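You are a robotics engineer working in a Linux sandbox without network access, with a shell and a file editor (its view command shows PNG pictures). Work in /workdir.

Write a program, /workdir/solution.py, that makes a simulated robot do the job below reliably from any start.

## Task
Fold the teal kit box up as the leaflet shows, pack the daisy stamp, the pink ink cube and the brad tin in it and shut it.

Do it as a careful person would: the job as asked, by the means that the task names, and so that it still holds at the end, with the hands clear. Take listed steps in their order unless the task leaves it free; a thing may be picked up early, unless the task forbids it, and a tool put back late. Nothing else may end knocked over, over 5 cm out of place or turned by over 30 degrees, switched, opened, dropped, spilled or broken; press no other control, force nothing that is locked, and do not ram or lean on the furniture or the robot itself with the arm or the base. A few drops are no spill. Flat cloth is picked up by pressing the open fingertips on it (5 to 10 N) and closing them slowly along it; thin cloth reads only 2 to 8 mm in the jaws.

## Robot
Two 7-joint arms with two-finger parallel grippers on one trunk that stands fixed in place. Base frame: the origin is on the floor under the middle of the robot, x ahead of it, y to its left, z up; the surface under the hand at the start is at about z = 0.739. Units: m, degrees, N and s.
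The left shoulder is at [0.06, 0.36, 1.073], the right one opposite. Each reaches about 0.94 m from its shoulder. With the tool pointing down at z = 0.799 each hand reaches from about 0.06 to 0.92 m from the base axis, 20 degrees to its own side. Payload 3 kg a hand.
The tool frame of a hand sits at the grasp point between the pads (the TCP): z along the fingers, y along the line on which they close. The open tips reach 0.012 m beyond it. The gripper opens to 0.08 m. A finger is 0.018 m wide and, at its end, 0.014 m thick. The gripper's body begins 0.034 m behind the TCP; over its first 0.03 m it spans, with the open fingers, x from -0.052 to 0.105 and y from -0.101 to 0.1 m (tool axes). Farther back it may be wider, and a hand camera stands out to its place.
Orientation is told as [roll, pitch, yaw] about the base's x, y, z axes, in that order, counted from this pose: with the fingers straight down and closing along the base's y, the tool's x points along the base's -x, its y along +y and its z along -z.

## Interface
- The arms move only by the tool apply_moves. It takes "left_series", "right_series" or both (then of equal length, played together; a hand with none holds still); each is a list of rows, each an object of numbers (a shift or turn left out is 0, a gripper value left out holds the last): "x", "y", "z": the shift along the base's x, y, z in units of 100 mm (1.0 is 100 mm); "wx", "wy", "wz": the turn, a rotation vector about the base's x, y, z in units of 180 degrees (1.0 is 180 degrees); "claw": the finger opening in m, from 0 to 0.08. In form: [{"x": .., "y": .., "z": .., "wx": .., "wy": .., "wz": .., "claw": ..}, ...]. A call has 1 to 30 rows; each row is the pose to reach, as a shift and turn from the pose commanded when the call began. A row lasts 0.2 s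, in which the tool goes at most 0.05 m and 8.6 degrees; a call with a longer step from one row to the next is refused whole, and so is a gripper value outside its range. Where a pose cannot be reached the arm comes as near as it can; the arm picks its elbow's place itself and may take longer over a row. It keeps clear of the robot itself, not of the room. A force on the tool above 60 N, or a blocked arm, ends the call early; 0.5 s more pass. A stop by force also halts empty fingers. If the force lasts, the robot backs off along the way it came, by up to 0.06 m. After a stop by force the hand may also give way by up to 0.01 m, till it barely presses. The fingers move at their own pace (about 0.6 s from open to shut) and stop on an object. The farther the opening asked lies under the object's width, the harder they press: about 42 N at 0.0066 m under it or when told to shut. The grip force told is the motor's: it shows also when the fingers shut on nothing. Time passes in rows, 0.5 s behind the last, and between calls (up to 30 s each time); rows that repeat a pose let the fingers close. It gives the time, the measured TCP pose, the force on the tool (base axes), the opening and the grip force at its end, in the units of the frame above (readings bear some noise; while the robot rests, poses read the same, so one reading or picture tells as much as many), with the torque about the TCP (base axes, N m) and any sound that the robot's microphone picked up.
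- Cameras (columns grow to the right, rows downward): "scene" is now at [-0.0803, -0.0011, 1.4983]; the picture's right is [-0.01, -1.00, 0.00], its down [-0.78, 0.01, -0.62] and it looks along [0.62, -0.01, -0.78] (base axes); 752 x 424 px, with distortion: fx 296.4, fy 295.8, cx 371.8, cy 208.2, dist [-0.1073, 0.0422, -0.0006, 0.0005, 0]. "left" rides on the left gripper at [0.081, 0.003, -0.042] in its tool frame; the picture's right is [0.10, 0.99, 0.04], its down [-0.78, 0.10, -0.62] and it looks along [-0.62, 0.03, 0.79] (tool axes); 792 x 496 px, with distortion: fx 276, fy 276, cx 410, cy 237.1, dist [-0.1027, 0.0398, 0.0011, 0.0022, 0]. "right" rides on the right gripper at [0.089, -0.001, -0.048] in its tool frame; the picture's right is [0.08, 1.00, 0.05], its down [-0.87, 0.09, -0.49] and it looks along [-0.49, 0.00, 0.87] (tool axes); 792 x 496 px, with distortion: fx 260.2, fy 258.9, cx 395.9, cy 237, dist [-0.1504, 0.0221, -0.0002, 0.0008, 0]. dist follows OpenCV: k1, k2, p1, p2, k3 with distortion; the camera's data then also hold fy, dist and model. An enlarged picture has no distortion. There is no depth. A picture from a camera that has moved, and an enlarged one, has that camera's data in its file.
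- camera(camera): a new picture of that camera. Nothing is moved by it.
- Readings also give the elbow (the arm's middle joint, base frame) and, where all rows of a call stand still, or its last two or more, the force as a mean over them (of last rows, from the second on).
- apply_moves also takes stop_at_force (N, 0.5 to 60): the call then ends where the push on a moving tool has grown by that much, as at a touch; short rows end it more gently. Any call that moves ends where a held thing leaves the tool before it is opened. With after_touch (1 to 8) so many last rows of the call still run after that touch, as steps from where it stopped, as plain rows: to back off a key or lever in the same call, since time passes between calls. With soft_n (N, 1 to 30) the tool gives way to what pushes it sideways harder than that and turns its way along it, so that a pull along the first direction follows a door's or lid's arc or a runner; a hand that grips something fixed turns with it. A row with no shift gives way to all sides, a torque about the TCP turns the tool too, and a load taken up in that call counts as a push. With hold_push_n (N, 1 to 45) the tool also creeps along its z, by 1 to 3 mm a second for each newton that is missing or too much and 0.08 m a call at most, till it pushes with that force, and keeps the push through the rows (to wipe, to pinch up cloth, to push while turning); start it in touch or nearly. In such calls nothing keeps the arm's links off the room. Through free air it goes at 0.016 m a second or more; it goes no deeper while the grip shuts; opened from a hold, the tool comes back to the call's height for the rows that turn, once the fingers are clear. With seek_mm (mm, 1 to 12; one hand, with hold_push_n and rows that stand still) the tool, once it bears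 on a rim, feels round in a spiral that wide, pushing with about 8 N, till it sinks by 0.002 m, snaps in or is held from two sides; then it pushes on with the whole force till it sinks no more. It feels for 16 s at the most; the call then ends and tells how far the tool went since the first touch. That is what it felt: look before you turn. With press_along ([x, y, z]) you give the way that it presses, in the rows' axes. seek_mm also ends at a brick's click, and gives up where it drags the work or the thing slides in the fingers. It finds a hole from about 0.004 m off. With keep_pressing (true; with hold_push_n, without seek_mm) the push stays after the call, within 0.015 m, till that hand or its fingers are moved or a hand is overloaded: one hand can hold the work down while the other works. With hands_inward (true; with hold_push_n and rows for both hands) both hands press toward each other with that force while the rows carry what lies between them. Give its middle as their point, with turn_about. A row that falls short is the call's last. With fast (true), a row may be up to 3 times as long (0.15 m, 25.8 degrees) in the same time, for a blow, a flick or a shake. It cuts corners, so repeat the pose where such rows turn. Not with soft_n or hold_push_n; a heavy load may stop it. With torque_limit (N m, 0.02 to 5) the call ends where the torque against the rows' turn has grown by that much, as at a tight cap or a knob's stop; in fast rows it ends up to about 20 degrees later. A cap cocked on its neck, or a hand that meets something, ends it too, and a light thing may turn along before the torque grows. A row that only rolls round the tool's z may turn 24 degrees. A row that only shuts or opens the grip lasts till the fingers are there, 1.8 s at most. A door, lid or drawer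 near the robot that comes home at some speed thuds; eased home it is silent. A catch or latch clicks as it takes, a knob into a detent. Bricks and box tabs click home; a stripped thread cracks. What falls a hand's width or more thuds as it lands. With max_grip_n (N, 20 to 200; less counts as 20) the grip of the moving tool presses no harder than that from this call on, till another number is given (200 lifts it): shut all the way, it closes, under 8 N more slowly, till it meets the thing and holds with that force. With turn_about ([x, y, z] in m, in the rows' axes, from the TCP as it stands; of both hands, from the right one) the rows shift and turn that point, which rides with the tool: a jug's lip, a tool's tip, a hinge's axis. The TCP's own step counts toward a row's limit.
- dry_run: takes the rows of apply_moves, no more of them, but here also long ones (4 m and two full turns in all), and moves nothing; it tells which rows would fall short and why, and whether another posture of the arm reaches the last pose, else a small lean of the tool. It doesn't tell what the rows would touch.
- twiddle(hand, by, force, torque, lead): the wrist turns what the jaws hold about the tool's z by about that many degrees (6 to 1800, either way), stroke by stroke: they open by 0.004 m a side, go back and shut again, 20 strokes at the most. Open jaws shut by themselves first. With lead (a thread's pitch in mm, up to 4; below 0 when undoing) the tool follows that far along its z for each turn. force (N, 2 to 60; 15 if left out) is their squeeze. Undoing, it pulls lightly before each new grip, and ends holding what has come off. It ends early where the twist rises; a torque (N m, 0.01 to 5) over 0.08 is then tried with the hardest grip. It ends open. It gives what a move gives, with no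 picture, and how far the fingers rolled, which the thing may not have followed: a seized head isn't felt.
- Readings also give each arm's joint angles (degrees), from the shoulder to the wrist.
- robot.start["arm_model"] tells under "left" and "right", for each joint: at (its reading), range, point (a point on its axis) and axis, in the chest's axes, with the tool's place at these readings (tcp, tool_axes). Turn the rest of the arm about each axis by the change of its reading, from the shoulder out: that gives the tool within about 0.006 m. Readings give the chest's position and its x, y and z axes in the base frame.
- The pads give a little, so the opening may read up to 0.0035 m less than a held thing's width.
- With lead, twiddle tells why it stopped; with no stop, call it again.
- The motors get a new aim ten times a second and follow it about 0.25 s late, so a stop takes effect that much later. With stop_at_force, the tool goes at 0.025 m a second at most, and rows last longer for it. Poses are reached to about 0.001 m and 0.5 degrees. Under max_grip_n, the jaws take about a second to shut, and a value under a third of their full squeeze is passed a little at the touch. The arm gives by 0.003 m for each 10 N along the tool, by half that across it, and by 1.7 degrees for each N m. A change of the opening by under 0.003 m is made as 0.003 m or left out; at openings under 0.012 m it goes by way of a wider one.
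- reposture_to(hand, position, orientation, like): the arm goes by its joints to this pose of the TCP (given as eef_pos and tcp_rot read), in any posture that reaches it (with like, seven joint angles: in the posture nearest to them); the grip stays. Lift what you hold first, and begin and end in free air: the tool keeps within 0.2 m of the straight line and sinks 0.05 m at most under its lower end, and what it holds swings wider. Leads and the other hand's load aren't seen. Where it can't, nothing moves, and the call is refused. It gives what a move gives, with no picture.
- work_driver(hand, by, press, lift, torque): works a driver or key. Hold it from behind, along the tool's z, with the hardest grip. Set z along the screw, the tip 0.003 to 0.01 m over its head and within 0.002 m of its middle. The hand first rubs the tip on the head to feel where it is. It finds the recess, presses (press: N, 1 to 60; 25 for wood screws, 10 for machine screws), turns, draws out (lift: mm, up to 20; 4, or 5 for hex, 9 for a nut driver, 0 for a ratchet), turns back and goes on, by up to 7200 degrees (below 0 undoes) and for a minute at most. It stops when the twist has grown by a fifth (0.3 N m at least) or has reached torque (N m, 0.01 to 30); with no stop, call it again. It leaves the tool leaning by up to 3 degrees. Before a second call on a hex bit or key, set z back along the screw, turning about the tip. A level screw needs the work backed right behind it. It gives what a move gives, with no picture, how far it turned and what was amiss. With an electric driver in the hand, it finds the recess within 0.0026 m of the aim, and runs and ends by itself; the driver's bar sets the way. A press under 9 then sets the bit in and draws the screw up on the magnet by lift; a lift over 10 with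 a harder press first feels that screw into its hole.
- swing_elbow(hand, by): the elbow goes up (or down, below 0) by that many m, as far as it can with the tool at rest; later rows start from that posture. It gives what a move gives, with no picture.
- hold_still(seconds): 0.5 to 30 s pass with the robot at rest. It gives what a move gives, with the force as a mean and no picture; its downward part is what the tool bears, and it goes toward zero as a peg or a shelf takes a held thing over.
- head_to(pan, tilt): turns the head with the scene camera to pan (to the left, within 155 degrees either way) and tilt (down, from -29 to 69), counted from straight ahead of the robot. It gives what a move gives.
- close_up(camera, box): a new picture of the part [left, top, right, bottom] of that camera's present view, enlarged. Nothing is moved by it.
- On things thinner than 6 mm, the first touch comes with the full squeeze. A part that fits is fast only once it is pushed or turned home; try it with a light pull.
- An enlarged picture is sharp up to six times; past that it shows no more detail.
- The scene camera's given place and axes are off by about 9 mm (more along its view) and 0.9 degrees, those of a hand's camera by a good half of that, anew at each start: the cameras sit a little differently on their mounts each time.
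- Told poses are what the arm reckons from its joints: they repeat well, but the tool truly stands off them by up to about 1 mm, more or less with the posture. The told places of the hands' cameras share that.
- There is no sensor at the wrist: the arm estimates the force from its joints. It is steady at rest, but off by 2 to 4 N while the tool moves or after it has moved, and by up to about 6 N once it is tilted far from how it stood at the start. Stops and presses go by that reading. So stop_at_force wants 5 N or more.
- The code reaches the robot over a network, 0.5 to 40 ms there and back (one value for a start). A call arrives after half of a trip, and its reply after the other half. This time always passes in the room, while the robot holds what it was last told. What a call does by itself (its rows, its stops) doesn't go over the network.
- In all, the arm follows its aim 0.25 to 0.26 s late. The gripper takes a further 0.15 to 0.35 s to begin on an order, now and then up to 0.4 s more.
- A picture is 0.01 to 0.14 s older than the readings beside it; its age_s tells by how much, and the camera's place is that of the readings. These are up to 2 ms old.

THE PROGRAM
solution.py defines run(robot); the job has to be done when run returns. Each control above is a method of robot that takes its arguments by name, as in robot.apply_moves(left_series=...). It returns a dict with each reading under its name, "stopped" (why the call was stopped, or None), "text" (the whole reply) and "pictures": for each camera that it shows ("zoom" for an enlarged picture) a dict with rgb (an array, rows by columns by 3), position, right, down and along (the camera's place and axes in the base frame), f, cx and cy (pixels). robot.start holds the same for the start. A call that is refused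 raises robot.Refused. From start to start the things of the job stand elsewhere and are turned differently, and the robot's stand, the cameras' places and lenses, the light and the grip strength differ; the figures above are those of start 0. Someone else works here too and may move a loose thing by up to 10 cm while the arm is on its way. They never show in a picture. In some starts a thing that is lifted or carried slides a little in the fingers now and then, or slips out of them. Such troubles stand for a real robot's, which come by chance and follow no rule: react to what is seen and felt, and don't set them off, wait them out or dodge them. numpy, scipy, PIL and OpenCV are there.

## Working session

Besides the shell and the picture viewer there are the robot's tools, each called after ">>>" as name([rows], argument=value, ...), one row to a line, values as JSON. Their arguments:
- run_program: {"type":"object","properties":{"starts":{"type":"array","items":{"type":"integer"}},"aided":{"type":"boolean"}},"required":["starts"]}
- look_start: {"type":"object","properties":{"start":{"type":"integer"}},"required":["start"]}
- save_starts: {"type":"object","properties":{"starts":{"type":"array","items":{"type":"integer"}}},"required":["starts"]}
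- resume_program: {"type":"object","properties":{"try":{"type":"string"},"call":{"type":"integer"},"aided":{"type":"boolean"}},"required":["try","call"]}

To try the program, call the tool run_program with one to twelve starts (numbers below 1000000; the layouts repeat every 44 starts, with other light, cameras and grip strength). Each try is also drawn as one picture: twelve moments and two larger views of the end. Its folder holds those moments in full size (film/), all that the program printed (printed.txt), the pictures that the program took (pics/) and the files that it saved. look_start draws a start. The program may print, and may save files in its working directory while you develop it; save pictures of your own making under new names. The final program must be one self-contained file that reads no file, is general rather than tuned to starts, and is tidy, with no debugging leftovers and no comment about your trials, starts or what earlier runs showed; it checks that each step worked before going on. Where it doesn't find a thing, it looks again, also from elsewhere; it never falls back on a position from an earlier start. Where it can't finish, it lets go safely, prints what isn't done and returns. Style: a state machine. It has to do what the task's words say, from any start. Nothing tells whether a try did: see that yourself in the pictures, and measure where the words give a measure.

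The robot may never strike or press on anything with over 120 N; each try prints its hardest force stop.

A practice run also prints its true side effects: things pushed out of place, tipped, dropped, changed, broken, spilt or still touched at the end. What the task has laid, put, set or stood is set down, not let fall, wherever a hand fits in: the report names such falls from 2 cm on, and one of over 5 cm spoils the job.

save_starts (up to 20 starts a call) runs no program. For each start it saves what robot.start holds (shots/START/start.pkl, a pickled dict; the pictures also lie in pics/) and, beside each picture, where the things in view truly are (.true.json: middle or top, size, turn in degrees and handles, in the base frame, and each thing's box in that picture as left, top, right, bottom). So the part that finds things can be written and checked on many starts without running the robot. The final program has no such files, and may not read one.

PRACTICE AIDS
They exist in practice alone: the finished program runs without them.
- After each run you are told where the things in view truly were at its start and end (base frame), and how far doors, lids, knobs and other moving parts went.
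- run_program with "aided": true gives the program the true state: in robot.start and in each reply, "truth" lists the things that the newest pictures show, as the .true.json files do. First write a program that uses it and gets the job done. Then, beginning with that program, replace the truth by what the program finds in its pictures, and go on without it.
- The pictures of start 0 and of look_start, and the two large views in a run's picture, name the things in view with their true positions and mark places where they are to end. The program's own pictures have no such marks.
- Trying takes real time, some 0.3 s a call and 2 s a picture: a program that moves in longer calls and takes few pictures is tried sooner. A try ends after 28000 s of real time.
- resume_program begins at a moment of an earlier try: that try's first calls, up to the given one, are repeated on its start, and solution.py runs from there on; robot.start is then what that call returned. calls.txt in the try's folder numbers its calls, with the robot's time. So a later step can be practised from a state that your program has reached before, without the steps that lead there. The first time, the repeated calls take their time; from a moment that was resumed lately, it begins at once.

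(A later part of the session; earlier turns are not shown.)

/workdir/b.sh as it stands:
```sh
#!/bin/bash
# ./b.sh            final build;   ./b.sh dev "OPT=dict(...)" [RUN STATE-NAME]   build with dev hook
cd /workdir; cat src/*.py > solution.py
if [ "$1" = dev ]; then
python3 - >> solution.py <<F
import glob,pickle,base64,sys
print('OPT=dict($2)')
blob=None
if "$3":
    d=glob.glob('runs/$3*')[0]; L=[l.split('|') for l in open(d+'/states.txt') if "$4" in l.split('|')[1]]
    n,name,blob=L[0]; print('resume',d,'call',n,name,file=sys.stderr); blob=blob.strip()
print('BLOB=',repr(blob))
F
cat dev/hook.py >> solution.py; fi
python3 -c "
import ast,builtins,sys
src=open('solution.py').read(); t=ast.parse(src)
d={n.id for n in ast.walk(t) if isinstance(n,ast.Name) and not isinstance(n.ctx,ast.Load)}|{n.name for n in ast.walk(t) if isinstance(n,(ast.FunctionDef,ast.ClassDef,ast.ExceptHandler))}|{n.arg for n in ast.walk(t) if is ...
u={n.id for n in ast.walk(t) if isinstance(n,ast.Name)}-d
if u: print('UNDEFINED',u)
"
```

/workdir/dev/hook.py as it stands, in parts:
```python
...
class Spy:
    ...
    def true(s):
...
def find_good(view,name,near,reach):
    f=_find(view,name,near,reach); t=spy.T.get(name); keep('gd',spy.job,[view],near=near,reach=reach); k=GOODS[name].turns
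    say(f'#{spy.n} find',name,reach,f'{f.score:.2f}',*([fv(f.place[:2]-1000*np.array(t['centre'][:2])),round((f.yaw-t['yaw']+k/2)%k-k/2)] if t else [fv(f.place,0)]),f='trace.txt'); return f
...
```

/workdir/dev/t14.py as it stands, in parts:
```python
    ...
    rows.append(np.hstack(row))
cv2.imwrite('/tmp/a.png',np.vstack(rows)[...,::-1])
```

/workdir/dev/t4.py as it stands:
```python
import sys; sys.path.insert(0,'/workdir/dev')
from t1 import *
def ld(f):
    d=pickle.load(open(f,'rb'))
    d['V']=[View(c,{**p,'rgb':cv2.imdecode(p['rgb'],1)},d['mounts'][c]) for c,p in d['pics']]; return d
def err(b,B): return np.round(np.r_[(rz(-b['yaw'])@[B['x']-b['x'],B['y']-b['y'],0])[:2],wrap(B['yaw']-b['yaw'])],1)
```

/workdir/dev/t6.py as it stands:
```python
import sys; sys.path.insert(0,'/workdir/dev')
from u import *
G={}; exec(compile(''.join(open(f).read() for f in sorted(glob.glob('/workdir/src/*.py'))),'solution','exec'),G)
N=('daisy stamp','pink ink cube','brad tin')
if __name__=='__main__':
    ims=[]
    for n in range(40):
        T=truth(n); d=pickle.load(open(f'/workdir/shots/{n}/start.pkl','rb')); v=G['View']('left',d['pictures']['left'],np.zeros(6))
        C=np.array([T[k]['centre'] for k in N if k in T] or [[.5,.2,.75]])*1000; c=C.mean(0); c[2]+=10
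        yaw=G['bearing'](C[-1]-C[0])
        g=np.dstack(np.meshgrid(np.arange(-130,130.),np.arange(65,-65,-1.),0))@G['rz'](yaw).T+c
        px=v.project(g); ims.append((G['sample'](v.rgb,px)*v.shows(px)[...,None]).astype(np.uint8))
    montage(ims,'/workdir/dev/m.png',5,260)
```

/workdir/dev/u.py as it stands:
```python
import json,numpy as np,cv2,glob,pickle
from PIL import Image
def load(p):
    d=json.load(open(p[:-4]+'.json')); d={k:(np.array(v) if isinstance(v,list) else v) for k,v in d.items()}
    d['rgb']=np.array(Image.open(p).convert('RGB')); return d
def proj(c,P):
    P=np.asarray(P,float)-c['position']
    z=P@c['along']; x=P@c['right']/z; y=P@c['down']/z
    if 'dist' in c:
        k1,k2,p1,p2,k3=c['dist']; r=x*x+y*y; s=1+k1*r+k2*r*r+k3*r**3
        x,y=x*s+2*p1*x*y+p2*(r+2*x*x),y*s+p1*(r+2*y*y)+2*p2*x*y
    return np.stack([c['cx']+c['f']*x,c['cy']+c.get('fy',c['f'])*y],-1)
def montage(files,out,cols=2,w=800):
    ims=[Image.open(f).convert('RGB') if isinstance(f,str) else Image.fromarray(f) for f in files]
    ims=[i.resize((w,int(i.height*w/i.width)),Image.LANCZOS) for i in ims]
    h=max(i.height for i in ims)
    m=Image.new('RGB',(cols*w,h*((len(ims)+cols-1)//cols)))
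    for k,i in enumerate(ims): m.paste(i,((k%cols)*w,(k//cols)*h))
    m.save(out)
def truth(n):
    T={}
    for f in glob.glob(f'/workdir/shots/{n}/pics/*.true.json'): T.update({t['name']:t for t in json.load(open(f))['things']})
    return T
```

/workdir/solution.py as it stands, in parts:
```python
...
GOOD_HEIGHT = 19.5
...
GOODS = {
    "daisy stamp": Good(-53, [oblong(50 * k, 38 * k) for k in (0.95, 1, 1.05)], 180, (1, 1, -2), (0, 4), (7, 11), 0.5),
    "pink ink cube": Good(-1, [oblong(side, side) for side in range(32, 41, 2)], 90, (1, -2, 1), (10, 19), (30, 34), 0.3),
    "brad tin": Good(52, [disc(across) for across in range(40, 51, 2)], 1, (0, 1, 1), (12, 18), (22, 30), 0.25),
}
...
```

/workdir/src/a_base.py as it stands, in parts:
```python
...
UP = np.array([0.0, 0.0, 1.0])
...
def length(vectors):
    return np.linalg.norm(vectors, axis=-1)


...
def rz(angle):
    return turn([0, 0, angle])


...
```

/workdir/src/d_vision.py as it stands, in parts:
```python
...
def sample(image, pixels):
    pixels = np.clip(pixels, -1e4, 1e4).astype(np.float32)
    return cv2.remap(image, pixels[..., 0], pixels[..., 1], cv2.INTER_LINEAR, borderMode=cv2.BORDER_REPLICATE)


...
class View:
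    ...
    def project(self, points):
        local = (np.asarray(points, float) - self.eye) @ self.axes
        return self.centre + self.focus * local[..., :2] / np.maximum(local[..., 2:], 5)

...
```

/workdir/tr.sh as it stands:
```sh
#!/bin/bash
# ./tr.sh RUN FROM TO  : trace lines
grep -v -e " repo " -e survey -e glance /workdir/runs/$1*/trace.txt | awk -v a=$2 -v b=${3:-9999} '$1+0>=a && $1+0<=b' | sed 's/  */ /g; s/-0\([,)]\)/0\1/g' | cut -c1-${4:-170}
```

>>> resume_program(try="050_start19", call=310, aided=true)

```text
start 19: the program ran to its end; ended at 577 s after 5 calls; force stops 1, the hardest at 60 N; side effects: kit box roll is still touched; picture: runs/051_start19/film.png
truly, at the start (base frame, m): teal kit box middle [0.412, -0.114, 0.749], turned -124.0 degrees; daisy stamp middle [0.454, 0.125, 0.764], turned 22.0 degrees; teal kit box inside top [0.413, -0.114, 0.751], turned -124.0 degrees; pink ink cube middle [0.373, 0.157, 0.763], turned -26.0 degrees; brad tin middle [0.311, 0.155, 0.762], turned -52.0 degrees; teal kit box right lid wing middle [0.514, -0.303, 0.749], turned to 0.0 degrees (shut 90.0, open 0.0); teal kit box lid middle [0.567, -0.218, 0.749], turned to 0.0 degrees (shut 90.0, open 0.0); teal kit box right back ear middle [0.429, -0.259, 0.749], turned to 0.0 degrees (shut 90.0, open 0.0); teal kit box back wall middle [0.492, -0.167, 0.749], turned to -0.0 degrees (shut 90.0, open 0.0); teal kit box lid flap middle [0.639, -0.266, 0.749], turned to 0.0 degrees (shut 90.0, open 0.0); teal kit box left lid wing middle [0.626, -0.136, 0.749], turned to 0.0 degrees (shut 90.0, open 0.0); teal kit box right side middle [0.35, -0.206, 0.749], turned to 0.0 degrees (shut 90.0, open 0.0); teal kit box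 left back ear middle [0.553, -0.075, 0.749], turned to 0.0 degrees (shut 90.0, open 0.0); teal kit box left side middle [0.474, -0.021, 0.749], turned to -0.0 degrees (shut 90.0, open 0.0); teal kit box front wall middle [0.332, -0.06, 0.749], turned to -0.0 degrees (shut 90.0, open 0.0); teal kit box right front ear middle [0.269, -0.151, 0.749], turned to -0.0 degrees (shut 90.0, open 0.0)
truly, at the end (base frame, m): teal kit box middle [0.481, -0.144, 0.749], turned 180.0 degrees; daisy stamp middle [0.454, 0.125, 0.764], turned 22.0 degrees; teal kit box inside top [0.481, -0.146, 0.751], turned 180.0 degrees; pink ink cube middle [0.373, 0.157, 0.763], turned -26.0 degrees; brad tin middle [0.311, 0.155, 0.762], turned -52.0 degrees; teal kit box left front ear middle [0.539, -0.076, 0.774], turned to 89.6 degrees (shut 90.0, open 0.0); teal kit box front wall middle [0.481, -0.072, 0.774], turned to 89.5 degrees (shut 90.0, open 0.0); teal kit box inner wall middle [0.481, -0.079, 0.775], turned to 97.0 degrees (shut 90.0, open 0.0); teal kit box wall top middle [0.481, -0.076, 0.799], turned to 82.1 degrees (shut 90.0, open 0.0); teal kit box left side middle [0.568, -0.144, 0.774], turned to 88.9 degrees (shut 90.0, open 0.0); teal kit box right front ear middle [0.424, -0.076, 0.774], turned to 89.6 degrees (shut 90.0, open 0.0); teal kit box left back ear middle [0.541, -0.216, 0.774], turned to 82.4 degrees (shut 90.0, open 0.0); teal kit box right side middle [0.394, -0.144, 0.774], turned to 88.9 degrees (shut 90.0, open 0.0); teal kit box back wall middle [0.481, -0.24, 0.749], turned to -0.0 degrees (shut 90.0, open 0.0); teal kit box right back ear middle [0.421, -0.217, 0.774], turned to 80.0 degrees (shut 90.0, open 0.0); teal kit box lid middle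 [0.481, -0.331, 0.749], turned to 0.0 degrees (shut 90.0, open 0.0)
truly, parts that move: teal kit box right lid wing turns from 90 (shut) to 0 (open) degrees: 0 at the start, 0 to 0.3 on the way, 0.1 at the end; teal kit box lid turns from 90 (shut) to 0 (open) degrees: 0 at the start, 0 to 1.5 on the way, 0 at the end; teal kit box right back ear turns from 90 (shut) to 0 (open) degrees: 0 at the start, -3.5 to 145.6 on the way, 80 at the end; teal kit box back wall turns from 90 (shut) to 0 (open) degrees: -0 at the start, -1.6 to 1.8 on the way, -0 at the end; teal kit box lid flap turns from 90 (shut) to 0 (open) degrees: 0 at the start, 0 to 0 on the way, 0 at the end; teal kit box left lid wing turns from 90 (shut) to 0 (open) degrees: 0 at the start, 0 to 0.2 on the way, 0.1 at the end; teal kit box right side turns from 90 (shut) to 0 (open) degrees: 0 at the start, 0 to 136.2 on the way, 88.9 at the end; teal kit box left back ear turns from 90 (shut) to 0 (open) degrees: 0 at the start, -1.8 to 146.6 on the way, 82.4 at the end
```

```bash
cd /workdir && ./tr.sh 051 0 999 220; cat runs/051*/log.txt | tail -3 | cut -c1-200
```

```text
280 L(-48.9,-65.0,22.3)F(1,1,0)g9 | RS=88 LS=88 RFE=90 LFE=90 RBE=80 LBE=82 FW=90 WT=70 IW=110 box(-2,4,0) 
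281 P L(-50.2,-64.1,19.2)F(11,-11,45)g9 | WT=81 IW=99 box(-3,5,0) ['heard: click, click']
282 P L(-50.4,-64.0,19.1)F(8,-10,44)g9 | 
283 L(-51.6,-63.9,19.1)F(1,-1,1)g25 | IW=97 box(-4,5,0) 
#283 END 577s RS=89 LS=89 RFE=90 LFE=90 RBE=80 LBE=82 FW=90 WT=82 IW=97 BW=-0 LID=0 RW=0 LW=0 FL=0
```

```bash
cd /workdir; grep -h -A1 "did not come up\|TRIPPED .'lock" runs/050*/log.txt | grep survey; cat dev/t9.py; grep -h "survey" runs/049_start0/log.txt | grep WT | head -5
```

```text
#277 survey (433,-79,-175) err(-0.2,-0.2,-0.1) RBE=85/84 LBE=85/83 FW=-0/0 WT=6/6
#278 survey (477,-139,-180) err(0.8,0.1,0.5) RBE=85/84 LBE=86/85 FW=-1/0 WT=8/7
#318 survey (493,-168,-176) err(0.6,-0.9,-0.3) RBE=84/84 LBE=86/84 FW=-1/-0 WT=14/12
#259 survey (416,-18,-175) err(0.2,-0.4,-0.1) RBE=47/84 LBE=87/85 FW=46/41 WT=14/20
"""t9.py 'saved creases filter' 'new creases, comma separated' RUNGLOB..."""
from t4 import *
SH={'right side':'RS','left side':'LS','right front ear':'RFE','left front ear':'LFE','right back ear':'RBE','left back ear':'LBE','front':'FW','top':'WT','inner':'IW','back':'BW','lid':'LID','right wing':'RW','left wing':'LW','flap':'FL'}; LG={v:k for k,v in SH.items()}
for f in sorted(sum((glob.glob(f'/workdir/runs/{a}.pkl') for a in sys.argv[3:]),[])):
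    cr=pickle.load(open(f,'rb'))['creases']
    if sys.argv[1]!='*' and (not cr or SH[cr[0]] not in sys.argv[1].split(',')): continue
    d=ld(f); V=d['V']; B=d['true']; cr=tuple(dict.fromkeys(cr+tuple(LG[k] for k in (LG if sys.argv[2]=='all' else sys.argv[2].split(',')) if k))); t=time.time(); b=measure_box(V,d['box'],cr)
    print(f[16:-4].replace('start','').replace('/sv',''),err(b,B),*[f'{SH[k]}={b[k]:.0f}/{B[k]:.0f}' for k in cr if len(cr)<6 or abs(b[k]-B[k])>4],'TIP!'*(b['tipped']!=B['tipped']),f'{overlap(V,b):.2f} {edge_support(V,b):.2f} {time.time()-t:.0f}s')
#347 survey (450,-83,-168) err(0.9,-0.7,0.3) LBE=90/72 FW=8/2 WT=0/9
#386 survey (448,-105,-170) err(0.9,-0.5,0.0) RBE=87/75 LBE=90/70 FW=10/5 WT=0/9
#438 survey (458,-107,-171) err(0.9,-0.4,-0.1) RBE=87/70 LBE=90/71 FW=88/90 WT=89/82
```

```bash
cd /workdir && cat dev/t7.py; grep "find brad" runs/050_start5/trace.txt | head -5; ls runs/050_start5/gd_* | tr '\n' ' '; python3 -c "
import json,glob
for f in glob.glob('shots/5/pics/*scene*.true.json'):
    for t in json.load(open(f)) if isinstance(json.load(open(f)),list) else json.load(open(f))['things']:
        if 'tin' in t['name']: print(t)
"
```

```text
from t6 import *
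import time
R={k:[] for k in N}; D=[]
for n in [*range(40),*range(44,61),62,63,64][int(sys.argv[1])::2]:
    T=truth(n); d=pickle.load(open(f'/workdir/shots/{n}/start.pkl','rb')); v=G['View']('left',d['pictures']['left'],np.zeros(6))
    for k in N:
        c=np.array(T[k]['centre'])*1000; c[2]=T[k]['foot_top_z'][0]*1000; D.append(np.hypot(*(c[:2]-[60,360])))
        if not v.shows(v.project(c+[0,0,20]),35): continue
        f=G['find_good'](v,k,c,130); e=np.hypot(*(f.place-c)[:2]); t=G['GOODS'][k].turns; ye=(f.yaw-T[k]['yaw']+t/2)%t-t/2
        R[k].append(f.score)
        if e>13 or abs(ye)>5 or f.score<.45: print(n,k,round(f.score,2),round(e),ye)
print({k:(len(r),np.round(np.percentile(r,[0,10,50]),2)) for k,r in R.items()},np.round(np.sort(D)[[0,1,2,-5,-4,-3,-2,-1]]))
#556 find brad tin 230 0.87 (-2.0,-1.0) 0
#583 find brad tin 230 0.85 (-2.0,-1.0) 0
#610 find brad tin 230 0.85 (-2.0,-1.0) 0
#614 find brad tin 14 0.60 (0.0,-2.0) 0
#633 find brad tin 230 0.83 (-2.0,-1.0) 0
runs/050_start5/gd_556.pkl runs/050_start5/gd_560.pkl runs/050_start5/gd_570.pkl runs/050_start5/gd_583.pkl runs/050_start5/gd_587.pkl runs/050_start5/gd_597.pkl runs/050_start5/gd_610.pkl runs/050_start5/gd_614.pkl runs/050_start5/gd_633.pkl runs/050_start5/gd_637.pkl runs/050_start5/gd_656.pkl runs/050_start5/gd_660.pkl runs/050_start5/gd_679.pkl runs/050_start5/gd_683.pkl runs/050_start5/gd_702.pkl runs/050_start5/gd_706.pkl runs/050_start5/gd_725.pkl runs/050_start5/gd_729.pkl {'name': 'brad tin', 'centre': [0.548, 0.145, 0.756], 'size': [0.048, 0.048, 0.019], 'yaw': 65.0, 'tilt': 0, 'foot_top_z': [0.747, 0.766], 'box': [294, 183, 313, 201]}
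```

```bash
cd /workdir && ./b.sh && cd dev && sed -n 1,30p t4.py && cat > t18.py <<'E'
"""sizes found by find_good at hover vs truth"""
from t4 import *
ims=[]
for f in sorted(sum((glob.glob(f'/workdir/runs/{a}/gd_*.pkl') for a in sys.argv[1:]),[])):
    d=pickle.load(open(f,'rb'))
    if d['reach']>20: continue
    d=ld(f); v=d['V'][0]
    name=min(GOODS,key=lambda k: length(np.array(d['T'][k]['centre'][:2])*1000-d['near'][:2])); t=d['T'][name]
    g=find_good(v,name,d['near'],14); sz=np.ptp((g.corners-g.place)@rz(g.yaw),axis=0)[:2]
    print(f[14:-4].replace('start','').replace('/gd',''),name[-4:],f'{g.score:.2f}',np.round(g.place[:2]-1000*np.array(t['centre'][:2])).astype(int),round(sz[0]-1000*t['size'][0]),end=' | ')
    if f.endswith('start5/gd_614.pkl') or 'tin' in name and len(ims)<5:
        s=np.arange(-45,45,.4); grid=np.dstack(np.meshgrid(s,s,0))+d['near']+GOOD_HEIGHT*UP; im=sample(v.rgb,v.project(grid)).astype(np.uint8).copy()
        for p in (g.corners-d['near'])[:,:2]: cv2.circle(im,tuple(np.round((p+45)/.4).astype(int).tolist()),1,(255,0,0),-1)
        ims.append(im)
cv2.imwrite('/tmp/a.png',np.hstack(ims)[...,::-1])
E
OMP_NUM_THREADS=1 python3 t18.py '049*' '050_start[07]' '050_start33' '050_start5'
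```

```text
import sys; sys.path.insert(0,'/workdir/dev')
from t1 import *
def ld(f):
    d=pickle.load(open(f,'rb'))
    d['V']=[View(c,{**p,'rgb':cv2.imdecode(p['rgb'],1)},d['mounts'][c]) for c,p in d['pics']]; return d
def err(b,B): return np.round(np.r_[(rz(-b['yaw'])@[B['x']-b['x'],B['y']-b['y'],0])[:2],wrap(B['yaw']-b['yaw'])],1)Traceback (most recent call last):
  File "/workdir/dev/t18.py", line 8, in <module>
    name=min(GOODS,key=lambda k: length(np.array(d['T'][k]['centre'][:2])*1000-d['near'][:2])); t=d['T'][name]
             ^^^^^
NameError: name 'GOODS' is not defined
```

View /tmp/a.png

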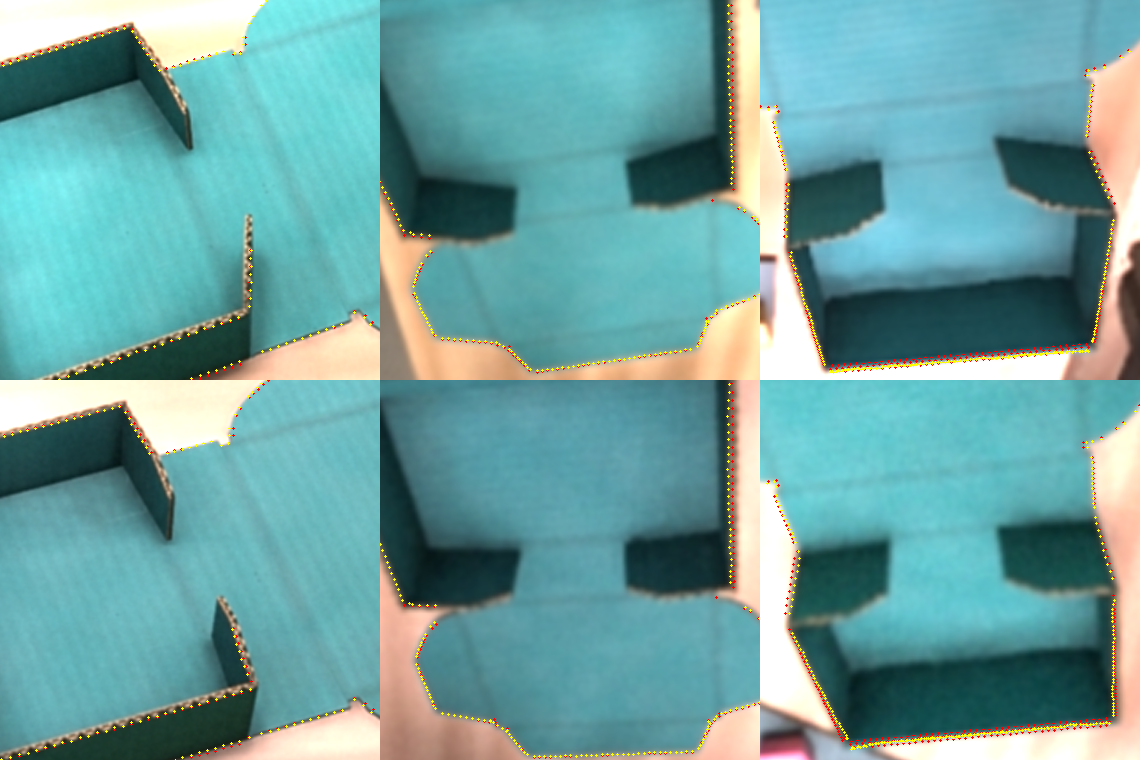

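```bash
cd /workdir/dev && head -8 t1.py; head -5 t6.py; sed -i 's/^from t4 import \*/from t4 import *\nexec(open("\/workdir\/src\/f_goods.py").read())/' t18.py; OMP_NUM_THREADS=1 python3 t18.py '049*' '050_start[07]' '050_start33' '050_start5'
```

```text
import sys,time; sys.path.insert(0,'/workdir/dev')
from u import *
for f in 'a_base b_card c_arms d_vision'.split(): exec(open(f'/workdir/src/{f}.py').read())
def draw(v,box,k=1):
    im=np.clip(v.rgb,0,255).astype(np.uint8); im=cv2.resize(im,None,fx=k,fy=k,interpolation=cv2.INTER_CUBIC); m=match_edges(v,box,4); e=edge_misses(m,panel_frames(box))
    for p in expected_edges(v,panel_frames(box))[2]: cv2.circle(im,tuple(((p+.5)*k-.5).round().astype(int).tolist()),1,(0,0,255),-1)
    for p,r in zip(m.pixels,e): cv2.circle(im,tuple(((p+.5)*k-.5).round().astype(int).tolist()),1,(255,255,0) if abs(r)<1 else (255,0,0),-1)
    return im
import sys; sys.path.insert(0,'/workdir/dev')
from u import *
G={}; exec(compile(''.join(open(f).read() for f in sorted(glob.glob('/workdir/src/*.py'))),'solution','exec'),G)
N=('daisy stamp','pink ink cube','brad tin')
if __name__=='__main__':
049_14_429 tamp 0.59 [0 1] 0 | 049_14_439 tamp 0.66 [1 1] 0 | 049_14_456 cube 0.52 [ 1 -2] -1 | 049_14_466 cube 0.58 [ 0 -2] -1 | 049_14_483  tin 0.47 [-1  2] -4 | 049_14_494  tin 0.36 [0 1] -2 | 049_21_460 tamp 0.54 [-1  0] 0 | 049_21_470 tamp 0.44 [1 1] -2 | 049_21_487 cube 0.54 [-1  0] -1 | 049_21_497 cube 0.65 [ 0 -1] 1 | 049_21_514  tin 0.54 [-2  1] -2 | 049_21_524  tin 0.44 [ 0 -1] 0 | 049_32_422 tamp 0.44 [ 2 -1] 0 | 049_32_445 tamp 0.45 [1 0] 0 | 049_32_455 tamp 0.52 [-1 -1] -2 | 049_32_472 cube 0.55 [1 0] -1 | 049_32_483 cube 0.63 [ 0 -1] -1 | 049_32_500  tin 0.55 [1 0] -1 | 049_32_510  tin 0.53 [-1  0] -1 | 049_37_430 tamp 0.53 [-2 -2] 0 | 049_37_440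 tamp 0.41 [-2 -2] -2 | 049_37_457 cube 0.53 [-1 -2] 0 | 049_37_467 cube 0.70 [-1 -2] 0 | 049_37_484  tin 0.54 [-1  2] -5 | 049_37_494  tin 0.35 [-1  1] -1 | 050_0_544 tamp 0.55 [-1  2] 0 | 050_0_554 tamp 0.64 [0 1] 0 | 050_0_571 cube 0.56 [-1  1] -1 | 050_0_582 cube 0.65 [0 1] 1 | 050_0_599  tin 0.47 [-1  2] -3 | 050_0_610  tin 0.36 [1 1] -1 | 050_33_532 tamp 0.49 [ 0 -1] 0 | 050_33_542 tamp 0.65 [ 1 -1] 0 | 050_33_559 cube 0.57 [1 1] -1 | 050_33_569 cube 0.70 [1 2] 1 | 050_33_586  tin 0.51 [-1 -1] -2 | 050_33_596  tin 0.40 [ 1 -1] 0 | 050_5_560 tamp 0.55 [-1  0] 0 | 050_5_570 tamp 0.50 [-2  1] -2 | 050_5_587 cube 0.52 [0 1] 1 | 050_5_597 cube 0.75 [-1  1] 1 | 050_5_614  tin 0.60 [ 0 -2] -8 | 050_5_637  tin 0.57 [ 1 -2] -8 | 050_5_660  tin 0.52 [ 0 -2] -8 | 050_5_683  tin 0.59 [ 0 -2] -8 | 050_5_706  tin 0.54 [ 0 -3] -8 | 050_5_729  tin 0.60 [ 0 -2] -8 | 050_7_503 tamp 0.52 [1 0] 0 | 050_7_513 tamp 0.66 [ 1 -1] 0 | 050_7_530 cube 0.55 [-1  0] -1 | 050_7_540 cube 0.68 [0 0] 1 | 050_7_557  tin 0.45 [-2  2] -3 | 050_7_568  tin 0.37 [1 0] -1 | 
```

View /tmp/a.png

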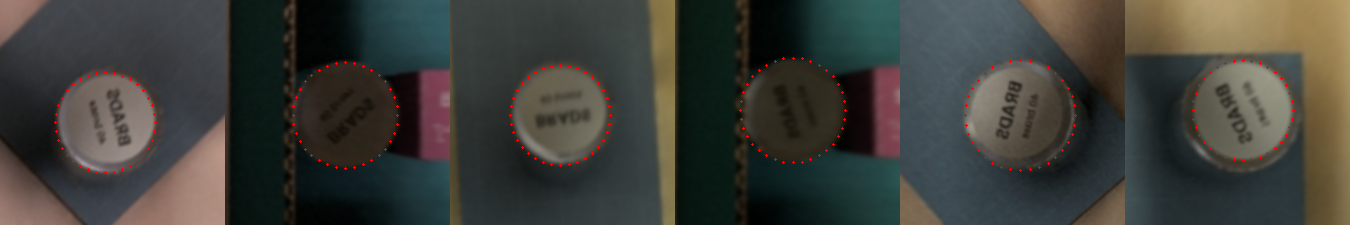

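```bash
cd /workdir/dev && cat > t19.py <<'E'
from t4 import *
import collections
R=collections.defaultdict(list)
for r in sorted(sum((glob.glob(f'/workdir/runs/{a}') for a in sys.argv[1:]),[])):
    S=[l.split('|')[:2] for l in open(r+'/states.txt')]; last=None
    for f in sorted(glob.glob(r+'/gl_*.pkl')):
        n=int(f[-7:-4]); st=[s for s in S if int(s[0])<n][-1]; k=k+1 if st==last else 0; last=st
        d=pickle.load(open(f,'rb'))
        if d['true'] is None: continue
        e=np.r_[err(d['before'],d['true']),err(d['box'],d['true'])]
        if np.abs(e).max()<12: R[st[1],d['pics'][0][0]].append(e)
for k,v in R.items(): v=np.array(v); print(k,len(v),'before',np.sqrt((v[:,:3]**2).mean(0)).round(1),'after',np.sqrt((v[:,3:]**2).mean(0)).round(1),'bias',v[:,3:].mean(0).round(1))
E
python3 t19.py '049*' '050*'
```

```text
('raise the left side', 'left') 52 before [0.8 0.5 0.3] after [1.  0.8 0.4] bias [ 0.2 -0.4 -0.1]
('raise the right side', 'right') 33 before [0.7 0.9 0.3] after [0.6 1.1 0.4] bias [-0.3 -0.  -0.2]
('turn the left ears in', 'left') 27 before [0.8 1.  0.4] after [1.3 1.  0.4] bias [-0.3  0.  -0.1]
('turn the right ears in', 'right') 33 before [1.2 1.5 0.4] after [1.6 1.4 0.4] bias [1.2 0.7 0.1]
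('lock the front wall', 'right') 17 before [0.7 0.8 0.3] after [1.1 1.5 0.5] bias [0.4 1.2 0.2]
('lock the front wall', 'left') 45 before [0.8 0.9 0.3] after [0.8 1.1 0.3] bias [-0.1 -0.3  0. ]
('raise the back wall', 'right') 17 before [2.3 2.1 1.5] after [3.  1.9 1.5] bias [ 0.7 -0.8  0.4]
('fold the left wing', 'left') 21 before [1.  1.1 0.5] after [1.2 1.6 0.5] bias [-0.3 -1.4 -0.5]
('fold the right wing', 'right') 21 before [1.1 1.1 0.2] after [1.2 1.3 0.2] bias [-0.9 -0.9  0. ]
('fold the flap', 'right') 19 before [1.1 1.1 0.4] after [1.1 1.6 0.5] bias [-0.6 -1.5 -0.5]
('set the tray upright', 'right') 9 before [1.1 1.2 0.4] after [2.1 1.3 0.3] bias [ 1.3 -0.7  0. ]
('turn the left ears in', 'right') 2 before [0.1 1.1 0.1] after [0.5 1.2 0.4] bias [ 0.5 -1.   0.2]
```

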